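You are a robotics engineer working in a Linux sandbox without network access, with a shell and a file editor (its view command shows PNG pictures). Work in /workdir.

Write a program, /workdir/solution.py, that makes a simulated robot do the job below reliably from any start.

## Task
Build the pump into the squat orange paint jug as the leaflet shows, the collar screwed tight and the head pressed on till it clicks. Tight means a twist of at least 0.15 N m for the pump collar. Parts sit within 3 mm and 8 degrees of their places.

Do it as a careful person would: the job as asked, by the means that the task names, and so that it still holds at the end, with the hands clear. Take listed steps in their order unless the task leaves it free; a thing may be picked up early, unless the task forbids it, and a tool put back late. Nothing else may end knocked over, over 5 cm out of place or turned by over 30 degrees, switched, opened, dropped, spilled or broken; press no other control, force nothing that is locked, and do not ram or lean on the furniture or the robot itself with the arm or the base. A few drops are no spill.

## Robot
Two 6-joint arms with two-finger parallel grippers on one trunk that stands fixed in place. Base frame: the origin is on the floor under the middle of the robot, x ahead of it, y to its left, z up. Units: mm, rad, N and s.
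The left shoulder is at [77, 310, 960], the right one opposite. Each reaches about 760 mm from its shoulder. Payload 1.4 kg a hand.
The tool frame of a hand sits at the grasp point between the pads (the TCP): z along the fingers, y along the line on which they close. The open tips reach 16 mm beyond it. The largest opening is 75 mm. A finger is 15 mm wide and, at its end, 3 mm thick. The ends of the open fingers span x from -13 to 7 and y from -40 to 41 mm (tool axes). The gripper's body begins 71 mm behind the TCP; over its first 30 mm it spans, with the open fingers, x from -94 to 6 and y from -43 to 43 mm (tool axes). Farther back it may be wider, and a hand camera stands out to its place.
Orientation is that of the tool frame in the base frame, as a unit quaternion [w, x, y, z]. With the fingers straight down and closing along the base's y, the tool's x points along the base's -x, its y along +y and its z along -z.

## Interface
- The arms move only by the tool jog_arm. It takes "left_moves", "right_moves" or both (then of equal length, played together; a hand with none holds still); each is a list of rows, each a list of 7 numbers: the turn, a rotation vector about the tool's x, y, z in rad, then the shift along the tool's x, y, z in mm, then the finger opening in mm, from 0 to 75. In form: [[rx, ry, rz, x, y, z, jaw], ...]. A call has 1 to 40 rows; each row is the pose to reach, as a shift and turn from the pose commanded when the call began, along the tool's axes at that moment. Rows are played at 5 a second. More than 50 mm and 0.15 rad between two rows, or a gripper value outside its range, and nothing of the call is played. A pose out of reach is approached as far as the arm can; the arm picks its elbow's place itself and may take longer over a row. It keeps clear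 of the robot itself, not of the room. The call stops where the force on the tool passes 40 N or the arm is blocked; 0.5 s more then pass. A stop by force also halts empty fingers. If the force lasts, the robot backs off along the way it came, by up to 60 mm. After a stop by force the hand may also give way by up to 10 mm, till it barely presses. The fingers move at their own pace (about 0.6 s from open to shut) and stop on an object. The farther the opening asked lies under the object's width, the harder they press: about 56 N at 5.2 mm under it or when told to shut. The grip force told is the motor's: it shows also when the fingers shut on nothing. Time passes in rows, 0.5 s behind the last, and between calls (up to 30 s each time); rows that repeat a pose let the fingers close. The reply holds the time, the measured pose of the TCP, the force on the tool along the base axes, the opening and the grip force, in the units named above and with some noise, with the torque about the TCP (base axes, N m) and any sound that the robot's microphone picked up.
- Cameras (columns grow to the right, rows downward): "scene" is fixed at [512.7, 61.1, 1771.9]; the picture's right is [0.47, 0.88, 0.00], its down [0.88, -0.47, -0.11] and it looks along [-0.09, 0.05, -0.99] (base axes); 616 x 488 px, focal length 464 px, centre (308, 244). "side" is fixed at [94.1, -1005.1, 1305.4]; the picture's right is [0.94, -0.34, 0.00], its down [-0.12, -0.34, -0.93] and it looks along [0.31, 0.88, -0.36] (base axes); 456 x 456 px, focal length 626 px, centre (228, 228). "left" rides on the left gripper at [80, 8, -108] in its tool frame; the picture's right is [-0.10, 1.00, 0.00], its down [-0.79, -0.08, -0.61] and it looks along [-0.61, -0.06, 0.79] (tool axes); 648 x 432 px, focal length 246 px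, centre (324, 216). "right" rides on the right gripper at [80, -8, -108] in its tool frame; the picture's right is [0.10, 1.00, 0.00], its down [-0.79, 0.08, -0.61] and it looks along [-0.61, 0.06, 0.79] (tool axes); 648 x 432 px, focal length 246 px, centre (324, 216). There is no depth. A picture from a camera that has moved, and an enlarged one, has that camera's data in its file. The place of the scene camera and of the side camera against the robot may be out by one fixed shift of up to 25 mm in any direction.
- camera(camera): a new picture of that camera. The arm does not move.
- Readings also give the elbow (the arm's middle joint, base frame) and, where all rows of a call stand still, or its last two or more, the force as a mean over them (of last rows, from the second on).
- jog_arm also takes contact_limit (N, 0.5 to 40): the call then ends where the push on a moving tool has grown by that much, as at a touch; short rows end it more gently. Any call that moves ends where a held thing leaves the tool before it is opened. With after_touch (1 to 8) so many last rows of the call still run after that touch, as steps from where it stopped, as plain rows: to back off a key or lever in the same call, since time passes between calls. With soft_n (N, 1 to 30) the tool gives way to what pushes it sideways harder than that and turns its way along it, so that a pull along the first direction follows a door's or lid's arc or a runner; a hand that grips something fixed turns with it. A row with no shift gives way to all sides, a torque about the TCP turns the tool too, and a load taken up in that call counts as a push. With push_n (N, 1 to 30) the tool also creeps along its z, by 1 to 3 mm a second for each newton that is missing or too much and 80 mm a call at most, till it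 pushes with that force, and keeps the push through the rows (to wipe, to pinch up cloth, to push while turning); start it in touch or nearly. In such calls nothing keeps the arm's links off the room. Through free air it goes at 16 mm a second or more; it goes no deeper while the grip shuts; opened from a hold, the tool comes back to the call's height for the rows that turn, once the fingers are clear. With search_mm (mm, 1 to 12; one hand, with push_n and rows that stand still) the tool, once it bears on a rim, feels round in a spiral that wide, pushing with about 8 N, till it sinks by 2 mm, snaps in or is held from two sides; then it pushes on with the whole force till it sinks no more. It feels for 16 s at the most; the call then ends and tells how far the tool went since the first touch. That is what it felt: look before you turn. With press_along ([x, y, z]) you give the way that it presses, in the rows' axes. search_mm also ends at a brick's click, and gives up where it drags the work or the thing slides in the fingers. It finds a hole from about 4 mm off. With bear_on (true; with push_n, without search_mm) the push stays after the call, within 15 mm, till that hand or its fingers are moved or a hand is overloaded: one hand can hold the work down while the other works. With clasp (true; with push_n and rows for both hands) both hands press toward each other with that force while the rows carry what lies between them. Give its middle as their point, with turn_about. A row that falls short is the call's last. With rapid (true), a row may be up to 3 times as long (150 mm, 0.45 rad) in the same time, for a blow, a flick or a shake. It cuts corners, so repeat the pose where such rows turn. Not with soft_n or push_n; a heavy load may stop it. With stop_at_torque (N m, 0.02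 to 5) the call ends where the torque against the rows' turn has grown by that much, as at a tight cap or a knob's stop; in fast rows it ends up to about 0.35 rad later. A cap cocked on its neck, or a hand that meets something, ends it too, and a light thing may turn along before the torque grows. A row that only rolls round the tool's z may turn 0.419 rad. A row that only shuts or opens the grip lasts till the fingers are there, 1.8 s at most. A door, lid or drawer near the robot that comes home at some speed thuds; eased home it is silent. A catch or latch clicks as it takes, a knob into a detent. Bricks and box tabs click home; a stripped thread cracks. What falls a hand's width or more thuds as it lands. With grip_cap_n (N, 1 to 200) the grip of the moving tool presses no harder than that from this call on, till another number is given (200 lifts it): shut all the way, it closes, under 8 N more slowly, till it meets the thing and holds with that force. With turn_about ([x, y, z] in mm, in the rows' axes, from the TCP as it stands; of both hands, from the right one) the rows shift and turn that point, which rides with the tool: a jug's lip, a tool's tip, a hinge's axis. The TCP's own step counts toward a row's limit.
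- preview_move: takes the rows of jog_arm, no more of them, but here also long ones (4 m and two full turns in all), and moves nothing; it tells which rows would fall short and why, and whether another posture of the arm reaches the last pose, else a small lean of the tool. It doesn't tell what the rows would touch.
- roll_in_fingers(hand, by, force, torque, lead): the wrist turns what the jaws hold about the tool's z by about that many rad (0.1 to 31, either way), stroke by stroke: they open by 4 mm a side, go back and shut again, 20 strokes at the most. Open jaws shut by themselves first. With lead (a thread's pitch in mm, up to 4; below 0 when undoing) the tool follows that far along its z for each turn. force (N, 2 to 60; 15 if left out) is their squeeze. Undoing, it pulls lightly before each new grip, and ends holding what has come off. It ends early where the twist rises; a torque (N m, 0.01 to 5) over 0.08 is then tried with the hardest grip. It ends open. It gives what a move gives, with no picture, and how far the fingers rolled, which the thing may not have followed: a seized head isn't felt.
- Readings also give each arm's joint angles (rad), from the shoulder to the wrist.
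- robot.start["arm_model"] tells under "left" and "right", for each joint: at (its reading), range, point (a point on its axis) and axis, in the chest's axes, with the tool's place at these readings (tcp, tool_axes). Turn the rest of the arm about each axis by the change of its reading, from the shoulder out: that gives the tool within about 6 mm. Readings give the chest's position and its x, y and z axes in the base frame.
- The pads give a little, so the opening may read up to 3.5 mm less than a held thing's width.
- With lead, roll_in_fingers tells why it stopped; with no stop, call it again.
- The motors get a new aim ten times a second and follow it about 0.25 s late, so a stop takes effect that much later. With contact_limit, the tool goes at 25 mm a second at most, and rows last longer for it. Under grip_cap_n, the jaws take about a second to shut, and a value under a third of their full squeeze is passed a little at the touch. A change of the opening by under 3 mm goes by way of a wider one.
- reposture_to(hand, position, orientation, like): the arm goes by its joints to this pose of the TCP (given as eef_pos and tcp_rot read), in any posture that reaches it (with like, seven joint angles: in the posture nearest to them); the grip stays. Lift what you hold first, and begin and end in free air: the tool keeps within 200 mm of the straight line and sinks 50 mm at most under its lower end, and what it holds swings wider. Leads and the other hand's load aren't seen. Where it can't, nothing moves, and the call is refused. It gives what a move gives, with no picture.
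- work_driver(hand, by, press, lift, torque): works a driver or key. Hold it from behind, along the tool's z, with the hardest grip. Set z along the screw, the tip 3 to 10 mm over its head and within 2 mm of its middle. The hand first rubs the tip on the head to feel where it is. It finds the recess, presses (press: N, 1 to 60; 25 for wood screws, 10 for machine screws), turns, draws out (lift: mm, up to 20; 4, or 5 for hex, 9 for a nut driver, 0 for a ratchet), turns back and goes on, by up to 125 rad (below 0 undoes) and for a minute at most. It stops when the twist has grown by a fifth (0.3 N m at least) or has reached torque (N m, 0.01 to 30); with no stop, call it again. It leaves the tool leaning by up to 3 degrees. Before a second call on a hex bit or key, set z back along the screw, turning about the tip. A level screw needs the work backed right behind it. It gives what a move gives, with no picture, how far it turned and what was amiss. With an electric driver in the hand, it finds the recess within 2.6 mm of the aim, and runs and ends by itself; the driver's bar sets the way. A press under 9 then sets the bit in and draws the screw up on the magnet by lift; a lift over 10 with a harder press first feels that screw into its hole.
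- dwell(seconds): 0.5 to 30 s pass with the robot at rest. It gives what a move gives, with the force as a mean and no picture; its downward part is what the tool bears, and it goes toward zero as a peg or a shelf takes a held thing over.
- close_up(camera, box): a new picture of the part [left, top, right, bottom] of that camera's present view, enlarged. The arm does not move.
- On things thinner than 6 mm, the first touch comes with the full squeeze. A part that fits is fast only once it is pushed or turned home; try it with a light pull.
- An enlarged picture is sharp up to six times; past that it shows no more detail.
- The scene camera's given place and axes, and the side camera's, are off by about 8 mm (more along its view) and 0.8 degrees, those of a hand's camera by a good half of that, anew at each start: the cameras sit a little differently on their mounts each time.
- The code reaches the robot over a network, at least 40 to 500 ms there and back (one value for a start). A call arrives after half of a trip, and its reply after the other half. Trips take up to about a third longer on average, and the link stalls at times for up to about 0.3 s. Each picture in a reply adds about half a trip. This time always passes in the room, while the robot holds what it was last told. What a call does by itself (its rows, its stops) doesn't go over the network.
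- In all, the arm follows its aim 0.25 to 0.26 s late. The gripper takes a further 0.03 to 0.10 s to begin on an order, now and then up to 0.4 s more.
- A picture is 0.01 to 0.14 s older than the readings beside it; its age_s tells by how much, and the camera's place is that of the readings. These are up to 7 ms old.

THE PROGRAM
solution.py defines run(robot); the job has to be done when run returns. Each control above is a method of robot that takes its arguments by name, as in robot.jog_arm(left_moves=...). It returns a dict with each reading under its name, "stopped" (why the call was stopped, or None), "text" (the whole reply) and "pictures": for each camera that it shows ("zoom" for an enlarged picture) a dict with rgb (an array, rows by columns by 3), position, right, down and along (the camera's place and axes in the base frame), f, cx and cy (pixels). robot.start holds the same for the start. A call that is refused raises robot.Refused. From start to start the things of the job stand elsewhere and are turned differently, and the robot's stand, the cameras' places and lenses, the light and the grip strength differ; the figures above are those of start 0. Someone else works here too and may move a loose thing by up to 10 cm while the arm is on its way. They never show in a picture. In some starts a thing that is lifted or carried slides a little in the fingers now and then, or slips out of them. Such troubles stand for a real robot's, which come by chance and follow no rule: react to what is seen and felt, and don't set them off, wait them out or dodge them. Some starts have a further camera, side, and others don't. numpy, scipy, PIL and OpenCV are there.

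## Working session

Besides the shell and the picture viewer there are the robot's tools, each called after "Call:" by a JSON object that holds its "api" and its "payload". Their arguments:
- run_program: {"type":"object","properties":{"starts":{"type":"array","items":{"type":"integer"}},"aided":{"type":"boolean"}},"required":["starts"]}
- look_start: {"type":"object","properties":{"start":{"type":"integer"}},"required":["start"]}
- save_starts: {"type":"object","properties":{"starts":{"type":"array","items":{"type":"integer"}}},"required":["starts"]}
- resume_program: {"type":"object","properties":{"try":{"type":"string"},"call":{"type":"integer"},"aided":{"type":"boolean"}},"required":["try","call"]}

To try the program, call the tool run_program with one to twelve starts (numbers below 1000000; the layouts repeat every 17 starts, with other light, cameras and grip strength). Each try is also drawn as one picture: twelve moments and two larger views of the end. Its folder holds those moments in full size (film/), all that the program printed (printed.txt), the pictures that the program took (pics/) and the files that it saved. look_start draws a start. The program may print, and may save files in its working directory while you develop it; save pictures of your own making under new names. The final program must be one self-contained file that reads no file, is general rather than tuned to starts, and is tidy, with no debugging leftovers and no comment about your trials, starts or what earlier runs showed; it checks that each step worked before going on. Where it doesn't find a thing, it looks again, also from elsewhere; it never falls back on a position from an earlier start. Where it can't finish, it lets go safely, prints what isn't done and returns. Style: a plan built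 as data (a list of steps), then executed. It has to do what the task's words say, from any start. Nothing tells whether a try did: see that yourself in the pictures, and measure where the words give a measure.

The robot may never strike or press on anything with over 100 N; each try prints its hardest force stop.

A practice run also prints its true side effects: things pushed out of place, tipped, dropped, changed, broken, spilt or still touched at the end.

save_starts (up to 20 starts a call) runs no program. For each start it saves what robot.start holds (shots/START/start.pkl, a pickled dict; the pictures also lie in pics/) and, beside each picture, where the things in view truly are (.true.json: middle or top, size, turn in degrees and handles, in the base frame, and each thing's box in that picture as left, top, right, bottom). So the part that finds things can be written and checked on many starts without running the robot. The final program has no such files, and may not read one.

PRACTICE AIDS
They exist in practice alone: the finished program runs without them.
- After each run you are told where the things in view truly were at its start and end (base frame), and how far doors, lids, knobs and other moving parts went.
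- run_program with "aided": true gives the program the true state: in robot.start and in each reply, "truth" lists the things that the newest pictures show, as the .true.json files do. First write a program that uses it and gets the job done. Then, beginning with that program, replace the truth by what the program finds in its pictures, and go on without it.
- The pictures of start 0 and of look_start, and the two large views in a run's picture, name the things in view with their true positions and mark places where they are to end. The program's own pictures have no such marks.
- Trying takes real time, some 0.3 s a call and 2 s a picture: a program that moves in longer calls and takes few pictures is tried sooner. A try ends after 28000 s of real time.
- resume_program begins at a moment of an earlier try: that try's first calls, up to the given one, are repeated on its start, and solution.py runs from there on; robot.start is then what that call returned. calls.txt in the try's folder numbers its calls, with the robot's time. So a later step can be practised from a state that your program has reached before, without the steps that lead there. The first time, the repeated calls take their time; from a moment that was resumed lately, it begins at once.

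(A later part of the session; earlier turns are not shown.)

View /workdir/v/a.jpg

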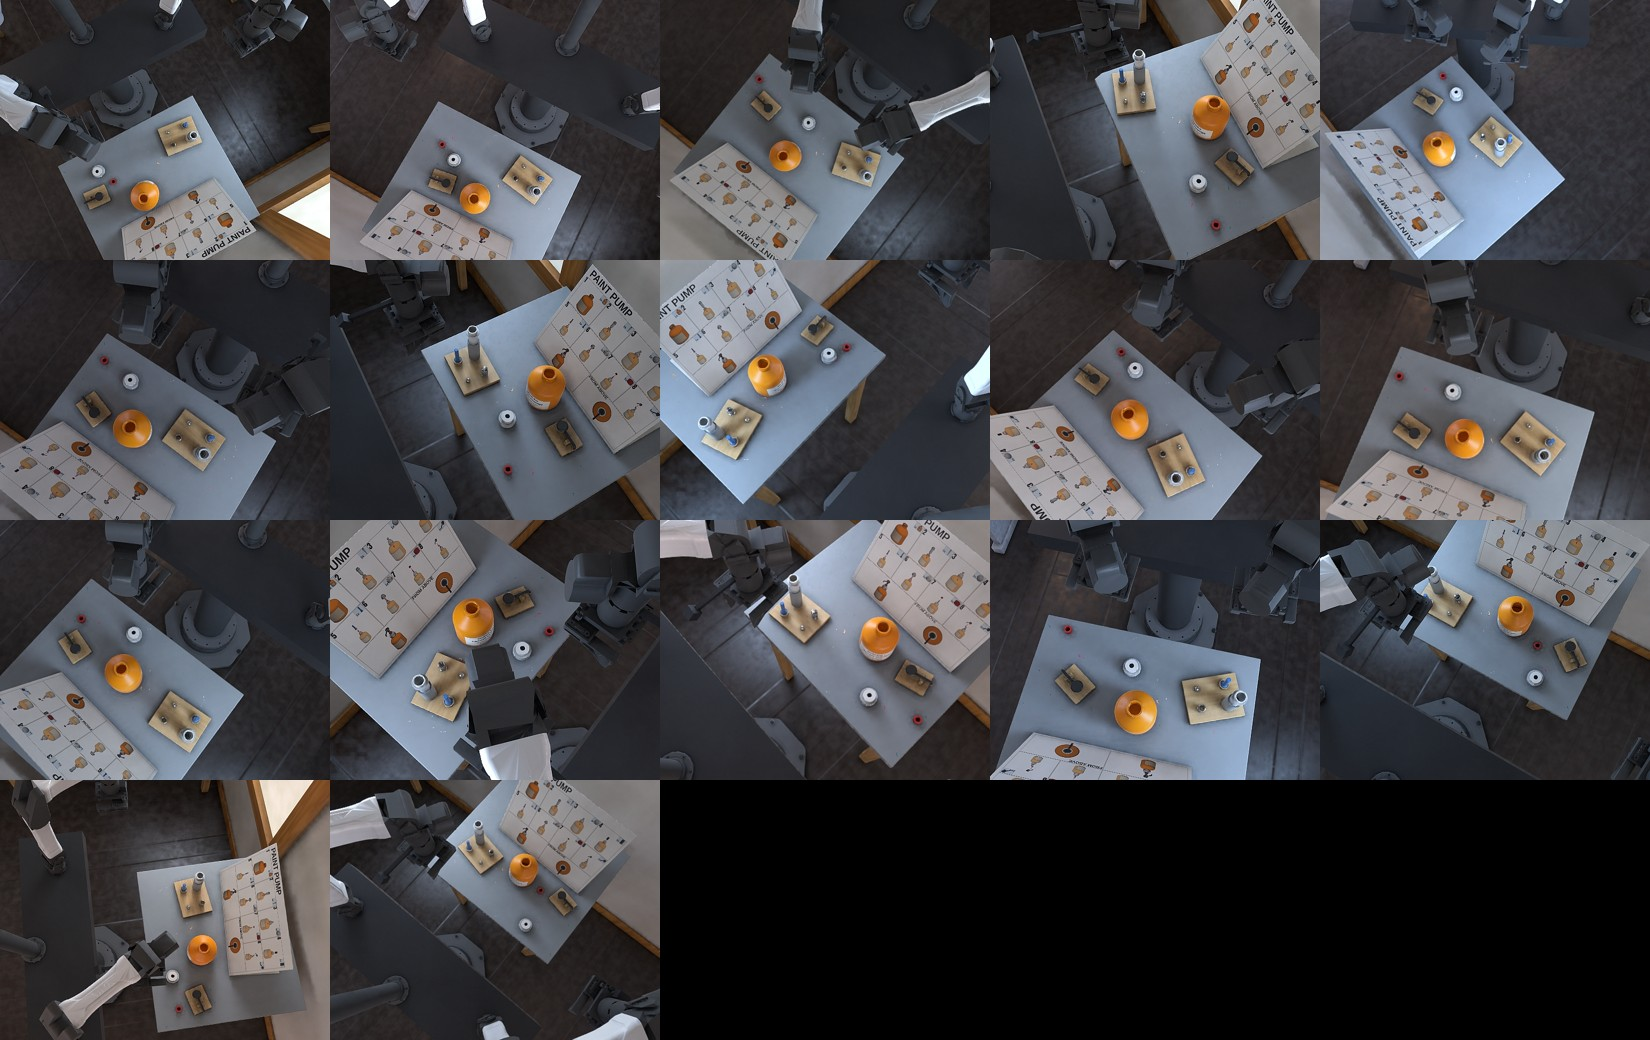

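```bash
cd /workdir && ls && wc -l src/*.py && cat src/a_geom.py src/b_parts.py
```

```text
__pycache__
build.py
calib.py
cams.pkl
core.py
dev.py
dv.py
exp_parts.py
kerr_2.pkl
kin.py
mont.py
p.pkl
p2.pkl
pf.pkl
pics
pump.py
refit.py
replay.py
runs
shapes0.py
shots
solution.py
src
start0
t1.py
t10.py
t2.py
t3.py
t4.py
t5.py
t6.py
t7.py
t8.py
t9.py
v
  257 src/a_geom.py
   83 src/b_parts.py
  271 src/c_sight.py
  224 src/d_arm.py
  209 src/e_shop.py
  178 src/g_job.py
 1222 total
import cv2
import numpy as np
from scipy.spatial import ConvexHull
from scipy.spatial.distance import cdist
from scipy.spatial.transform import Rotation

UP = np.array([0.0, 0.0, 1.0])


# ---------------------------------------------------------------- rigid motions

def rot(vector):
    return cv2.Rodrigues(np.asarray(vector, float).reshape(3, 1))[0]


def rotvec(matrix):
    return Rotation.from_matrix(matrix[:3, :3]).as_rotvec()


def pose(position=(0, 0, 0), turn=None):
    T = np.eye(4)
    T[:3, 3] = position
    if turn is not None:
        T[:3, :3] = turn
    return T


def upright(x, y, z, yaw=0.0):
    return pose((x, y, z), rot(UP * yaw))


def inv(T):
    return pose(-T[:3, :3].T @ T[:3, 3], T[:3, :3].T)


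def apply(T, points):
    return np.asarray(points, float) @ T[:3, :3].T + T[:3, 3]


def squared(axes):
    """The rotation nearest to a set of rounded axes."""
    u, _, v = np.linalg.svd(axes)
    return u @ v


def nudge(twist):
    return pose(twist[:3], rot(twist[3:]))


def twist_of(T):
    return np.r_[T[:3, 3], rotvec(T)]


def unit(v):
    v = np.asarray(v, float)
    return v / np.maximum(np.linalg.norm(v, axis=-1, keepdims=True), 1e-12)


def yaw_of(T):
    return np.arctan2(T[1, 0], T[0, 0])


def wrap(angle):
    return (angle + np.pi) % (2 * np.pi) - np.pi


def tilt_of(T):
    return np.arccos(np.clip(T[2, 2], -1, 1))


def swing(a, b):
    """The shortest turn that takes direction a to direction b."""
    axis = np.cross(a, b) + [1e-11, 0, 0]
    return rot(unit(axis) * np.arctan2(np.linalg.norm(axis), np.dot(a, b)))


# ---------------------------------------------------------------- shapes

class Lathe:
    """A solid of revolution about z. The profile runs counter-clockwise in (r, z); a third entry marks a crease."""

    def __init__(self, profile, at=None, drawn=True):
        self.T = np.eye(4) if at is None else at
        self.rz = np.array([p[:2] for p in profile], float)
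        self.creases = [i for i, p in enumerate(profile) if len(p) > 2]
        self.drawn = drawn
        step = unit(np.diff(self.rz, axis=0))
        self.normals = np.c_[step[:, 1], -step[:, 0]]
        low, high = self.rz[:, 1].min(), self.rz[:, 1].max()
        self.centre = apply(self.T, (0, 0, (low + high) / 2))
        self.reach = np.hypot(self.rz[:, 0].max(), (high - low) / 2)

    def outline(self, eye, spacing):
        """Points on the creases and limbs as seen from eye, with their tangents and outward normals."""
        e = apply(inv(self.T), eye)
        found = []
        for i in self.creases:
            r, z = self.rz[i]
            n = unit(self.normals[max(i - 1, 0)] + self.normals[min(i, len(self.normals) - 1)])
            a = np.linspace(0, 2 * np.pi, int(np.clip(2 * np.pi * r / spacing, 12, 160)), endpoint=False)
            out = np.c_[np.cos(a), np.sin(a), 0 * a]
            found.append((r * out + z * UP, np.cross(UP, out), n[0] * out + n[1] * UP))
        away, bearing = np.hypot(e[0], e[1]), np.arctan2(e[1], e[0])
        for (p, q), n in zip(zip(self.rz, self.rz[1:]), self.normals):
            if n[0] < 0.05:
                continue
            cosine = (p[0] + (p[1] - e[2]) * n[1] / n[0]) / max(away, 1e-6)
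            count = int(np.linalg.norm(q - p) / spacing + 0.6)
            if abs(cosine) > 0.98 or count < 1:
                continue
            rz = p + (q - p) * ((np.arange(count) + 0.5) / count)[:, None]
            for a in bearing + np.arccos(cosine) * np.array([1, -1]):
                out = np.array([np.cos(a), np.sin(a), 0])
                ones = np.ones((count, 1))
                found.append((rz[:, :1] * out + rz[:, 1:] * UP, ones * (n[0] * UP - n[1] * out),
                              ones * (n[0] * out + n[1] * UP)))
        if not found:
            return np.zeros((3, 0, 3))
        points, tangents, normals = (np.concatenate(x) for x in zip(*found))
        return apply(self.T, points), tangents @ self.T[:3, :3].T, normals @ self.T[:3, :3].T

    def hides(self, eye, points):
        """Whether the solid lies between the eye and each point."""
        back = inv(self.T)
        e = apply(back, eye)
        d = apply(back, points) - e
        (r0, z0), (r1, z1) = self.rz[:-1].T, self.rz[1:].T
        z1 = np.where(np.abs(z1 - z0) < 1e-3, z0 + 1e-3, z1)
        slope = (r1 - r0) / (z1 - z0)
        u, v = r0 + slope * (e[2] - z0), slope * d[:, 2:]
        a = (d[:, :2] ** 2).sum(1)[:, None] - v * v
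        b = (d[:, :2] @ e[:2])[:, None] - u * v
        c = e[:2] @ e[:2] - u * u
        disc = b * b - a * c
        root, a = np.sqrt(np.maximum(disc, 0)), np.where(np.abs(a) < 1e-9, 1e-9, a)
        hit = np.zeros(len(d), bool)
        for t in ((-b - root) / a, (-b + root) / a):
            s = (e[2] + t * d[:, 2:] - z0) / (z1 - z0)
            hit |= ((disc > 0) & (t > 0) & (t < 1) & (s >= 0) & (s <= 1)).any(1)
        return hit

    def skin(self):
        rz = np.concatenate([np.linspace(p, q, int(np.linalg.norm(q - p) / 15) + 1, endpoint=False)
                             for p, q in zip(self.rz, self.rz[1:])])
        a = np.arange(8) * np.pi / 4
        return apply(self.T, np.concatenate([np.c_[r * np.cos(a), r * np.sin(a), 0 * a + z] for r, z in rz if r > 1]))

    def gap(self, points):
        """Distance of each point from the solid with its holes filled."""
        local = apply(inv(self.T), points)
        rz = np.stack([np.hypot(local[..., 0], local[..., 1]), local[..., 2]], -1)
        low, high = np.minimum(self.rz[:-1], self.rz[1:]), np.maximum(self.rz[:-1], self.rz[1:])
        gaps = np.full(rz.shape[:-1], np.inf)
        for (_, z0), (r, z1) in zip(low, high):
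            out, over = rz[..., 0] - r, np.maximum(z0 - rz[..., 1], rz[..., 1] - z1)
            gaps = np.minimum(gaps, np.hypot(out.clip(0), over.clip(0)) + np.maximum(out, over).clip(None, 0))
        return gaps


class Hull:
    """A convex solid, of which the listed straight edges are looked for."""

    def __init__(self, corners, edges=()):
        corners = np.array(corners, float)
        self.planes = np.unique(ConvexHull(corners).equations.round(6), axis=0)
        self.edges = np.array(edges, float).reshape(-1, 2, 3)
        self.drawn = len(edges) > 0
        self.centre = corners.mean(0)
        self.reach = np.linalg.norm(corners - self.centre, axis=1).max()

    def outline(self, eye, spacing):
        found = []
        for p, q in self.edges:
            count = int(np.clip(np.linalg.norm(q - p) / spacing, 1, 80))
            gaps = self.planes @ np.r_[(p + q) / 2, 1]
            normal = unit(self.planes[gaps > gaps.max() - 0.3, :3].sum(0))
            ones = np.ones((count, 1))
            found.append((p + (q - p) * ((np.arange(count) + 0.5) / count)[:, None], ones * unit(q - p), ones * normal))
        return tuple(np.concatenate(x) for x in zip(*found))

    def hides(self, eye, points):
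        start = self.planes @ np.r_[eye, 1]
        rate = (points - eye) @ self.planes[:, :3].T
        rate = np.where(np.abs(rate) < 1e-9, 1e-9, rate)
        t = -start / rate
        enter = np.where(rate < 0, t, 0).max(1)
        leave = np.where(rate > 0, t, 1).min(1)
        return enter < leave

    def gap(self, points):
        return (points @ self.planes[:, :3].T + self.planes[:, 3]).max(-1)


def box(xs, ys, zs, rims=()):
    """A box; its rim is looked for at each of the heights in rims."""
    round_it = [(xs[0], ys[0]), (xs[1], ys[0]), (xs[1], ys[1]), (xs[0], ys[1])]
    edges = [((*round_it[i - 1], z), (*round_it[i], z)) for z in rims for i in range(4)]
    return Hull([(*xy, z) for xy in round_it for z in zs], edges)


def rod(start, end, radius, drawn=True):
    way = np.subtract(end, start)
    length = np.linalg.norm(way)
    return Lathe([(0, 0), (radius, 0), (radius, length), (0, length)], pose(start, swing(UP, unit(way))), drawn)


class Ball:
    def __init__(self, centre, radius):
        self.centre, self.reach, self.drawn = np.array(centre, float), radius, True

    def outline(self, eye, spacing):
        to_eye = eye - self.centre
        rise = self.reach / np.linalg.norm(to_eye)
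        a = np.linspace(0, 2 * np.pi, int(np.clip(2 * np.pi * self.reach / spacing, 12, 160)), endpoint=False)
        axes = swing(UP, unit(to_eye))
        normals = np.c_[np.c_[np.cos(a), np.sin(a)] * np.sqrt(1 - rise ** 2), 0 * a + rise] @ axes.T
        return self.centre + self.reach * normals, unit(np.cross(axes[:, 2], normals)), normals

    def hides(self, eye, points):
        return passes_within(eye, points, self.centre, self.reach)

    def skin(self):
        return self.centre + self.reach * np.r_[np.eye(3), -np.eye(3)]

    def gap(self, points):
        return np.linalg.norm(points - self.centre, axis=-1) - self.reach


class Label:
    """A rectangle wrapped on an upright cylinder, with its middle toward -y."""

    def __init__(self, radius, half_angle, low, high):
        self.radius, self.half_angle, self.low, self.high = radius, half_angle, low, high
        self.centre, self.reach, self.drawn = UP * (low + high) / 2, radius + high - low, True

    def outline(self, eye, spacing):
        arc = np.linspace(-1, 1, int(np.clip(self.radius * self.half_angle / spacing, 6, 60))) * self.half_angle
        side = np.linspace(self.low + 2, self.high - 2, int(np.clip((self.high - self.low) / spacing, 4, 40)))
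        a = np.r_[arc, arc, 0 * side + arc[0], 0 * side + arc[-1]]
        z = np.r_[0 * arc + self.low, 0 * arc + self.high, side, side]
        out = np.c_[np.sin(a), -np.cos(a), 0 * a]
        points = self.radius * out + z[:, None] * UP
        tangents = np.where((np.arange(len(a)) < 2 * len(arc))[:, None], np.cross(UP, out), UP)
        facing = (unit(eye - points) * out).sum(1) > 0.25
        return points[facing], tangents[facing], out[facing]

    def hides(self, eye, points):
        return np.zeros(len(points), bool)

    def gap(self, points):
        return np.full(points.shape[:-1], np.inf)


def passes_within(eye, points, centre, radius):
    d = points - eye
    t = np.clip(d @ (centre - eye) / (d * d).sum(1), 0, 1)
    return np.linalg.norm(eye + t[:, None] * d - centre, axis=1) < radius
# ---------------------------------------------------------------- the things of the job and the hands (mm)

EDGE = True
TABLE = 740.0
NECK_TOP = 134.4


def slab(half_x, half_y, height):
    return [box((-half_x, half_x), (-half_y, half_y), (0, height - 0.6), rims=(0,)),
            box((0.3 - half_x, half_x - 0.3), (0.3 - half_y, half_y - 0.3), (1, height - 0.3), rims=(height - 0.3,))]


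SHAPES = {
    "jug": [Lathe([(0, 0), (45, 0), (49.4, 0.7, EDGE), (52.35, 7.3), (52.35, 80.6), (51.5, 88), (47.7, 95.1),
                   (40.4, 100.9), (29, 109), (19, 116.3), (19, NECK_TOP, EDGE), (15.65, NECK_TOP, EDGE),
                   (14.4, 133.2, EDGE), (14.4, 100), (0, 100)]),
            Label(52.5, np.radians(66), 13.6, 66)],
    "barrel": [Lathe([(0, 0), (3.6, 0, EDGE), (4.45, 1), (4.45, 54.5), (5.4, 54.5, EDGE), (13.5, 68.8, EDGE),
                      (13.5, 122.1), (18.5, 122.1, EDGE), (18.5, 125.1, EDGE), (13.5, 125.1), (13.5, 137.2, EDGE),
                      (11.7, 137.2, EDGE), (10.4, 136, EDGE), (10.4, 80), (0, 80)])],
    "ball": [Ball((0, 0, 7), 7)],
    "spring": [Lathe([(0, 0), (9.2, 0, EDGE), (9.2, 33.2, EDGE), (0, 33.2)])],
    "piston": [Lathe([(0, 0), (9, 0, EDGE), (9.93, 1.15), (9.93, 13.9, EDGE), (5.94, 16), (5.94, 69.1),
                      (4.95, 70.2, EDGE), (0, 70.2)])],
    "collar": [Lathe([(0, 0), (24.1, 0, EDGE), (24.1, 18.6, EDGE), (17.5, 18.6), (17.5, 32.1, EDGE),
                      (6.7, 32.1, EDGE), (6.7, 10), (0, 10)])],
    "ring": [Lathe([(0, 0), (11.4, 0, EDGE), (11.4, 13, EDGE), (7.1, 13, EDGE), (6.6, 1), (0, 1)])],
    "head": [Lathe([(0, 0), (9.35, 0, EDGE), (9.35, 10.9), (13.9, 12.8, EDGE), (16.5, 25, EDGE), (13.9, 27.9, EDGE),
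                    (0, 27.9)]),
             rod((0, -17, 19), (0, -57, 19), 3.95), rod((0, -61, 19), (0, -64.4, 7), 3.95)],
    "board": slab(75, 60, 11.9) + [
        Lathe([(0, 12), (17.8, 12, EDGE), (17.8, 95.3, EDGE), (14.7, 95.3, EDGE), (14.7, 13), (0, 13)], pose((-35, 25, 0))),
        Lathe([(0, 12), (13.3, 12), (13.3, 25.7), (10.9, 25.7, EDGE), (10.9, 13), (0, 13)], pose((-35, -30, 0)))],
    "block": slab(45, 35, 11.7) + [rod((-20, 0, 11), (-20, 0, 22), 5, drawn=False),
                                   rod((22, 0, 11), (22, 0, 36), 8, drawn=False)],
}

# Where the parts stand on their holders.
HOLDERS = {
    "barrel": ("board", upright(-35, 25, 12)),
    "piston": ("board", upright(-35, -30, 12)),
    "spring": ("board", upright(40, 25, 12)),
    "ball": ("board", upright(40, -30, 14)),
    "head": ("block", upright(-20, 0, 22.15, np.pi / 2)),
}

PAD = np.array([0.5, 0.0, 10.0])
FINGER = ((16, -5.7, 0.1, 3.0), (-10.6, -27.3, 0.5, 7.6), (-50.3, -67.4, 4.2, 24.0), (-64, -94, 4.2, 24.6))
PALM = [box((-94, 6), (-45, 45), (-101, -64)), rod((-43, 0, -101), (-43, 0, -250), 34, drawn=False)]


def finger(sign):
    """One finger with its pad at y = 0. FINGER lists its sections as z, back edge, inner face and outer face."""
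    solids = []
    for k, sections in enumerate(zip(FINGER, FINGER[1:])):
        corners = [(x, sign * y, z) for z, back, inner, outer in sections for x in (back, 6.5) for y in (inner, outer)]
        edges = [(corners[3], corners[7]), (corners[0], corners[4]), (corners[2], corners[3]), (corners[2], corners[0])]
        solids.append(Hull(corners, edges[:(4, 2, 0)[k]]))
    return solids


def camera_mount(sign):
    along = unit([-0.609, -0.0595 * sign, 0.7909])
    down = unit(np.cross(along, [-0.0973 * sign, 0.9953, 0]))
    return pose((80, 8 * sign, -107.7), np.c_[np.cross(down, along), down, along])


def hand_spheres(opening):
    """Rows of x, y, z and radius that cover a hand, with more room to spare the farther they lie from the tips."""
    rows = [(x, y, -84, 28) for x in (-78, -44, -10) for y in (-32, 0, 32)]
    rows += [(-43, 0, z, 55) for z in (-135, -185, -235)] + [(86, 0, -116, 25), (55, 0, -128, 18), (25, 0, -135, 18)]
    levels = np.array(FINGER[::-1])
    for z in (14.5, 9, 2, -6, -15, -25, -37, -50):
        back, inner, outer = (np.interp(z, levels[:, 0], levels[:, k]) for k in (1, 2, 3))
        radius = (outer - inner) / 2
        rows += [(x, sign * (opening / 2 + inner + radius), z, radius + (14.5 - z) * 0.08)
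                 for x in np.linspace(back + radius, 6.5 - radius, 4) for sign in (1, -1)]
    return np.array(rows, float)


def leaning(yaw, lean):
    """The tool's axes with the fingers closing level and pointing down and toward yaw."""
    return rot(UP * yaw) @ rot([0, -lean, 0]) @ np.diag([-1.0, 1.0, -1.0])
```

```bash
cd /workdir && cat src/c_sight.py
```

```text
# ---------------------------------------------------------------- what is believed about the room

class Frame:
    """A rigid thing or a camera, placed against its parent."""

    def __init__(self, name, parent, T, solids=()):
        self.name, self.parent, self.T, self.solids = name, parent, T, list(solids)
        self.slot = None
        self.shown = True

    def world(self):
        return self.T if self.parent is None else self.parent.world() @ self.T

    def chain(self):
        return [self] + ([] if self.parent is None else self.parent.chain())

    def point(self, z=0.0):
        return apply(self.world(), UP * z)


class View:
    """A picture together with the frame of the camera that took it."""

    def __init__(self, camera, picture):
        self.camera = camera
        self.rgb = np.asarray(picture["rgb"], np.float32)
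        self.f = picture["f"]
        self.centre = np.array([picture["cx"], picture["cy"]]) - 0.5
        self.size = np.array(self.rgb.shape[1::-1])
        self.smooth = cv2.GaussianBlur(self.rgb, (0, 0), 0.8)
        self.maps = {}

    def project(self, points):
        local = apply(inv(self.camera.world()), points)
        return self.f * local[..., :2] / np.maximum(local[..., 2:], 1.0) + self.centre, local[..., 2]

    def ray(self, pixel):
        return self.camera.world()[:3, :3] @ np.r_[(np.asarray(pixel) - self.centre) / self.f, 1.0]

    def on_level(self, pixel, z):
        eye, way = self.camera.point(), self.ray(pixel)
        return eye + way * (z - eye[2]) / min(way[2], -1e-3)

    def inside(self, pixels, margin=3):
        return ((pixels > margin) & (pixels < self.size - 1 - margin)).all(-1)

    def edge_map(self, blur):
        """Evidence for an edge at each pixel, for eight directions of its normal."""
        if blur not in self.maps:
            image = cv2.GaussianBlur(self.rgb, (0, 0), 1.0 + blur / 6)
            gx, gy = (cv2.Scharr(image, -1, dx, 1 - dx) / 32 for dx in (1, 0))
            xx, xy, yy = (gx * gx).sum(2), (gx * gy).sum(2), (gy * gy).sum(2)
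            power, angle = np.sqrt(xx + yy), 0.5 * np.arctan2(2 * xy, xx - yy)
            power = power ** 2 / (power ** 2 + (5.0 / (1.0 + blur / 6)) ** 2)
            layers = [cv2.GaussianBlur(power * np.cos(angle - np.float32(k * np.pi / 8)) ** 8, (0, 0), blur)
                      for k in range(8)]
            layers = np.stack(layers, -1)
            self.maps[blur] = layers - 0.7 * layers.mean(-1, keepdims=True)
        return self.maps[blur]

    def edges_near(self, pixels, normals, span):
        """Offsets and strengths of the best few edges along each normal."""
        steps = np.arange(-span - 1, span + 1.01, 0.5 if span < 8 else 1.0)
        along = np.c_[-normals[:, 1], normals[:, 0]]
        profile = 0
        for side in (-1.5, 0.0, 1.5):
            at = ((pixels + side * along)[:, None] + steps[None, :, None] * normals[:, None]).astype(np.float32)
            profile = profile + cv2.remap(self.smooth, at[..., 0], at[..., 1], cv2.INTER_CUBIC,
                                          borderMode=cv2.BORDER_REPLICATE) / 3
        pitch = steps[1] - steps[0]
        slope = np.linalg.norm(np.gradient(profile, pitch, axis=1), axis=2)
        before, here, after = slope[:, :-2], slope[:, 1:-1], slope[:, 2:]
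        peaks = np.where((here >= before) & (here > after), here, 0)
        offsets = steps[1:-1] + pitch * 0.5 * (before - after) / np.minimum(before - 2 * here + after, -1e-6)
        best = np.argsort(-peaks, axis=1)[:, :4]
        strength = np.take_along_axis(peaks, best, 1)
        return np.where(strength > 0, np.take_along_axis(offsets, best, 1), 0), strength


class Belief:
    """All frames with their joint uncertainty; pictures refine it by matching the outlines of the known shapes."""

    def __init__(self):
        self.frames = []
        self.cover = np.zeros((0, 0))
        self.random = np.random.default_rng(0)

    def add(self, name, parent, T, solids=(), sigma=None):
        frame = Frame(name, parent, T, solids)
        self.frames.append(frame)
        if sigma is not None:
            frame.slot = slice(len(self.cover), len(self.cover) + 6)
            self.cover = np.pad(self.cover, (0, 6))
            self.loosen(frame, sigma)
        return frame

    def loosen(self, frame, sigma, about=None):
        """sigma: three shifts in mm and three turns in degrees, of the frame or of a pose given in it."""
        root = np.diag(np.array(sigma) * [1, 1, 1, *[np.pi / 180] * 3] + 1e-6)
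        if about is not None:
            root = np.kron(np.eye(2), about[:3, :3]) @ root
            root[:3] += np.cross(about[:3, 3], root[3:].T).T
        self.cover[frame.slot, frame.slot] += root @ root.T

    def carry(self, frame, matrix):
        self.cover[frame.slot, :] = matrix @ self.cover[frame.slot, :]
        self.cover[:, frame.slot] = self.cover[:, frame.slot] @ matrix.T

    def copy(self):
        return [frame.T for frame in self.frames], self.cover.copy()

    def restore(self, copy):
        for frame, T in zip(self.frames, copy[0]):
            frame.T = T
        self.cover = copy[1].copy()

    def place(self, frame, parent, T, sigma, about=None):
        frame.parent, frame.T, frame.shown = parent, T, True
        self.cover[frame.slot, :] = self.cover[:, frame.slot] = 0
        self.loosen(frame, sigma, about)

    def shift(self, delta):
        for frame in self.frames:
            if frame.slot is not None:
                frame.T = frame.T @ nudge(delta[frame.slot])

    def rates(self, frame, points, ways):
        """How far points that ride on the frame move along the given ways, for a change of each unknown."""
        J = np.zeros((len(points), len(self.cover)))
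        for link in frame.chain():
            if link.slot is not None:
                W = link.world()
                J[:, link.slot] = np.c_[ways @ W[:3, :3], np.cross(points - W[:3, 3], ways) @ W[:3, :3]]
        return J

    def spread(self, frame, other, point):
        """Covariance of a point on one frame, as seen from the other."""
        points = np.tile(point, (3, 1))
        J = self.rates(frame, points, np.eye(3)) - self.rates(other, points, np.eye(3))
        return J @ self.cover @ J.T

    def outline(self, view, frames, gap=4.0):
        """The visible outline samples of the frames in a view."""
        eye = view.camera.point()
        found = []
        for index, frame in enumerate(frames):
            W = frame.world()
            for solid in frame.solids if frame.shown else ():
                pixel, depth = view.project(apply(W, solid.centre))
                if not solid.drawn or depth < 15:
                    continue
                if not view.inside(pixel, -2.5 * solid.reach * view.f / depth):
                    continue
                spacing = max(gap * depth / view.f, 0.4)
                points, tangents, normals = solid.outline(apply(inv(W), eye), spacing)
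                ones = np.ones(len(points))
                found.append((apply(W, points), tangents @ W[:3, :3].T, normals @ W[:3, :3].T,
                              index * ones.astype(int), spacing * ones))
        if not found:
            return None
        points, tangents, normals, owner, spacing = (np.concatenate(x) for x in zip(*found))
        pixels, depth = view.project(points)
        keep = view.inside(pixels) & (depth > 15)
        probes = points + 0.2 * normals
        for frame in self.frames:
            if not frame.shown or not frame.solids:
                continue
            back = inv(frame.world())
            local_eye, local = apply(back, eye), apply(back, probes)
            for solid in frame.solids:
                near = keep & passes_within(local_eye, local, solid.centre, solid.reach)
                if near.any():
                    keep[near] = ~solid.hides(local_eye, local[near])
        if keep.sum() < 3:
            return None
        along = unit(view.project(points + 0.05 * tangents)[0] - pixels)[keep]
        return dict(points=points[keep], pixels=pixels[keep], normals=np.c_[along[:, 1], -along[:, 0]],
                    owner=owner[keep], spacing=spacing[keep], scale=view.f / depth[keep])

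    def pixel_rates(self, view, frames, samples, directions):
        """How far each sample moves along a direction of the picture, for a change of each unknown."""
        W = view.camera.world()
        slant = (samples["pixels"] - view.centre) / view.f
        ways = (np.c_[directions, -(directions * slant).sum(1)] * samples["scale"][:, None]) @ W[:3, :3].T
        J = -self.rates(view.camera, samples["points"], ways)
        for index in np.unique(samples["owner"]):
            mine = samples["owner"] == index
            J[mine] += self.rates(frames[index], samples["points"][mine], ways[mine])
        return J

    def seek(self, view, frames):
        """A wide random search for the change of the unknowns that lays the outlines on the picture's edges."""
        samples = self.outline(view, frames, 5.0)
        if samples is None:
            return np.zeros(len(self.cover))
        crowd = np.bincount(samples["owner"])[samples["owner"]]
        pick = self.random.random(len(crowd)) < 260 * crowd ** -0.5 / (crowd ** -0.5).sum()
        samples = {key: value[pick] for key, value in samples.items()}
        count = pick.sum()
        J = np.concatenate([self.pixel_rates(view, frames, samples, np.tile(d, (count, 1))) for d in np.eye(2)])
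        root = np.linalg.cholesky(self.cover + 1e-10 * np.eye(len(self.cover)))
        _, sizes, basis = np.linalg.svd(J @ root / np.sqrt(count), full_matrices=False)
        basis, sizes = basis[sizes > 0.7], sizes[sizes > 0.7]
        if len(sizes) == 0 or sizes[0] < 1.5:
            return np.zeros(len(self.cover))
        moves = (J @ root @ basis.T).astype(np.float32)
        layer = np.round(np.arctan2(samples["normals"][:, 1], samples["normals"][:, 0]) * 8 / np.pi).astype(int) % 8
        home = samples["pixels"].T.ravel().astype(np.float32)

        def merit(guesses, blur):
            at = np.rint(home + guesses.astype(np.float32) @ moves.T).astype(np.int32)
            u, v = np.clip(at[:, :count], 0, view.size[0] - 1), np.clip(at[:, count:], 0, view.size[1] - 1)
            seen = (u == at[:, :count]) & (v == at[:, count:])
            return (view.edge_map(blur)[v, u, layer] * seen).mean(1) * (1.5 + blur) - 0.006 * (guesses ** 2).sum(1)

        guesses = self.random.normal(size=(5000, len(sizes))) * np.clip(sizes / 8, 0.3, 1.2)
        guesses[0] = 0
        for blur, kept in ((5, 150), (5, 80), (2.5, 60), (2.5, 40), (2.5, 30), (1.2, 20), (1.2, 10), (1.2, 5)):
            order = np.argsort(-merit(guesses, blur))
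            best = guesses[order[:kept]]
            jumps = self.random.normal(size=(1500, len(sizes))) * np.minimum(blur / sizes, 0.6)
            jumps *= self.random.random(jumps.shape) < max(0.35, 2 / len(sizes))
            guesses = np.concatenate([best, best[self.random.integers(kept, size=len(jumps))] + jumps])
        return root @ basis.T @ best[0]

    def match(self, view, frames, width):
        """Linear equations that pull the outlines onto the edges within about width pixels of them."""
        samples = self.outline(view, frames)
        if samples is None:
            return None
        samples["J"] = self.pixel_rates(view, frames, samples, samples["normals"])
        samples["offsets"], strength = view.edges_near(samples["pixels"], samples["normals"], np.ceil(2.5 * width + 1))
        samples["trust"] = strength ** 2 / (strength ** 2 + 3.0 ** 2) * (strength / strength.max(1)[:, None].clip(1e-3)) ** 0.5
        samples["noise"] = 0.6 ** 2 + (0.12 * samples["scale"]) ** 2 * np.maximum(8 / samples["spacing"], 1)
        return samples

    @staticmethod
    def weigh(samples, moved, width):
        width = np.maximum(width, 0.12 * samples["scale"])[:, None]
        odds = samples["trust"] * np.exp(-0.5 * ((samples["offsets"] - moved[:, None]) / width) ** 2)
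        total = odds.sum(1)
        return (odds * samples["offsets"]).sum(1) / (total + 1e-9), total / (total + 0.25)

    def refine(self, views, frames, start=None):
        """Takes in the views. Returns for each frame its count of visible samples and the share that met an edge."""
        size = len(self.cover)
        done = np.zeros(size) if start is None else start
        self.shift(done)
        root = np.linalg.cholesky(self.cover + 1e-10 * np.eye(size))
        stiffness, sets = np.eye(size), []
        for width in (3.0, 2.0, 1.4, 1.0):
            sets = [s for s in (self.match(view, frames, width) for view in views) if s is not None]
            step = np.zeros(size)
            for _ in range(4):
                stiffness, pull = np.eye(size), -np.linalg.solve(root, done)
                for s in sets:
                    target, s["met"] = self.weigh(s, s["J"] @ step, width)
                    A = s["J"] @ root
                    weight = s["met"] / s["noise"]
                    stiffness += A.T @ (A * weight[:, None])
                    pull += A.T @ (weight * target)
                step = root @ np.linalg.solve(stiffness, pull)
            self.shift(step)
            done = done + step
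        self.cover = root @ np.linalg.solve(stiffness, root.T)
        self.cover = (self.cover + self.cover.T) / 2
        report = {}
        for index, frame in enumerate(frames):
            met = np.concatenate([s["met"][s["owner"] == index] for s in sets] + [[]])
            report[frame.name] = (len(met), met.mean() / 0.8 if len(met) else 0.0)
        return report
```

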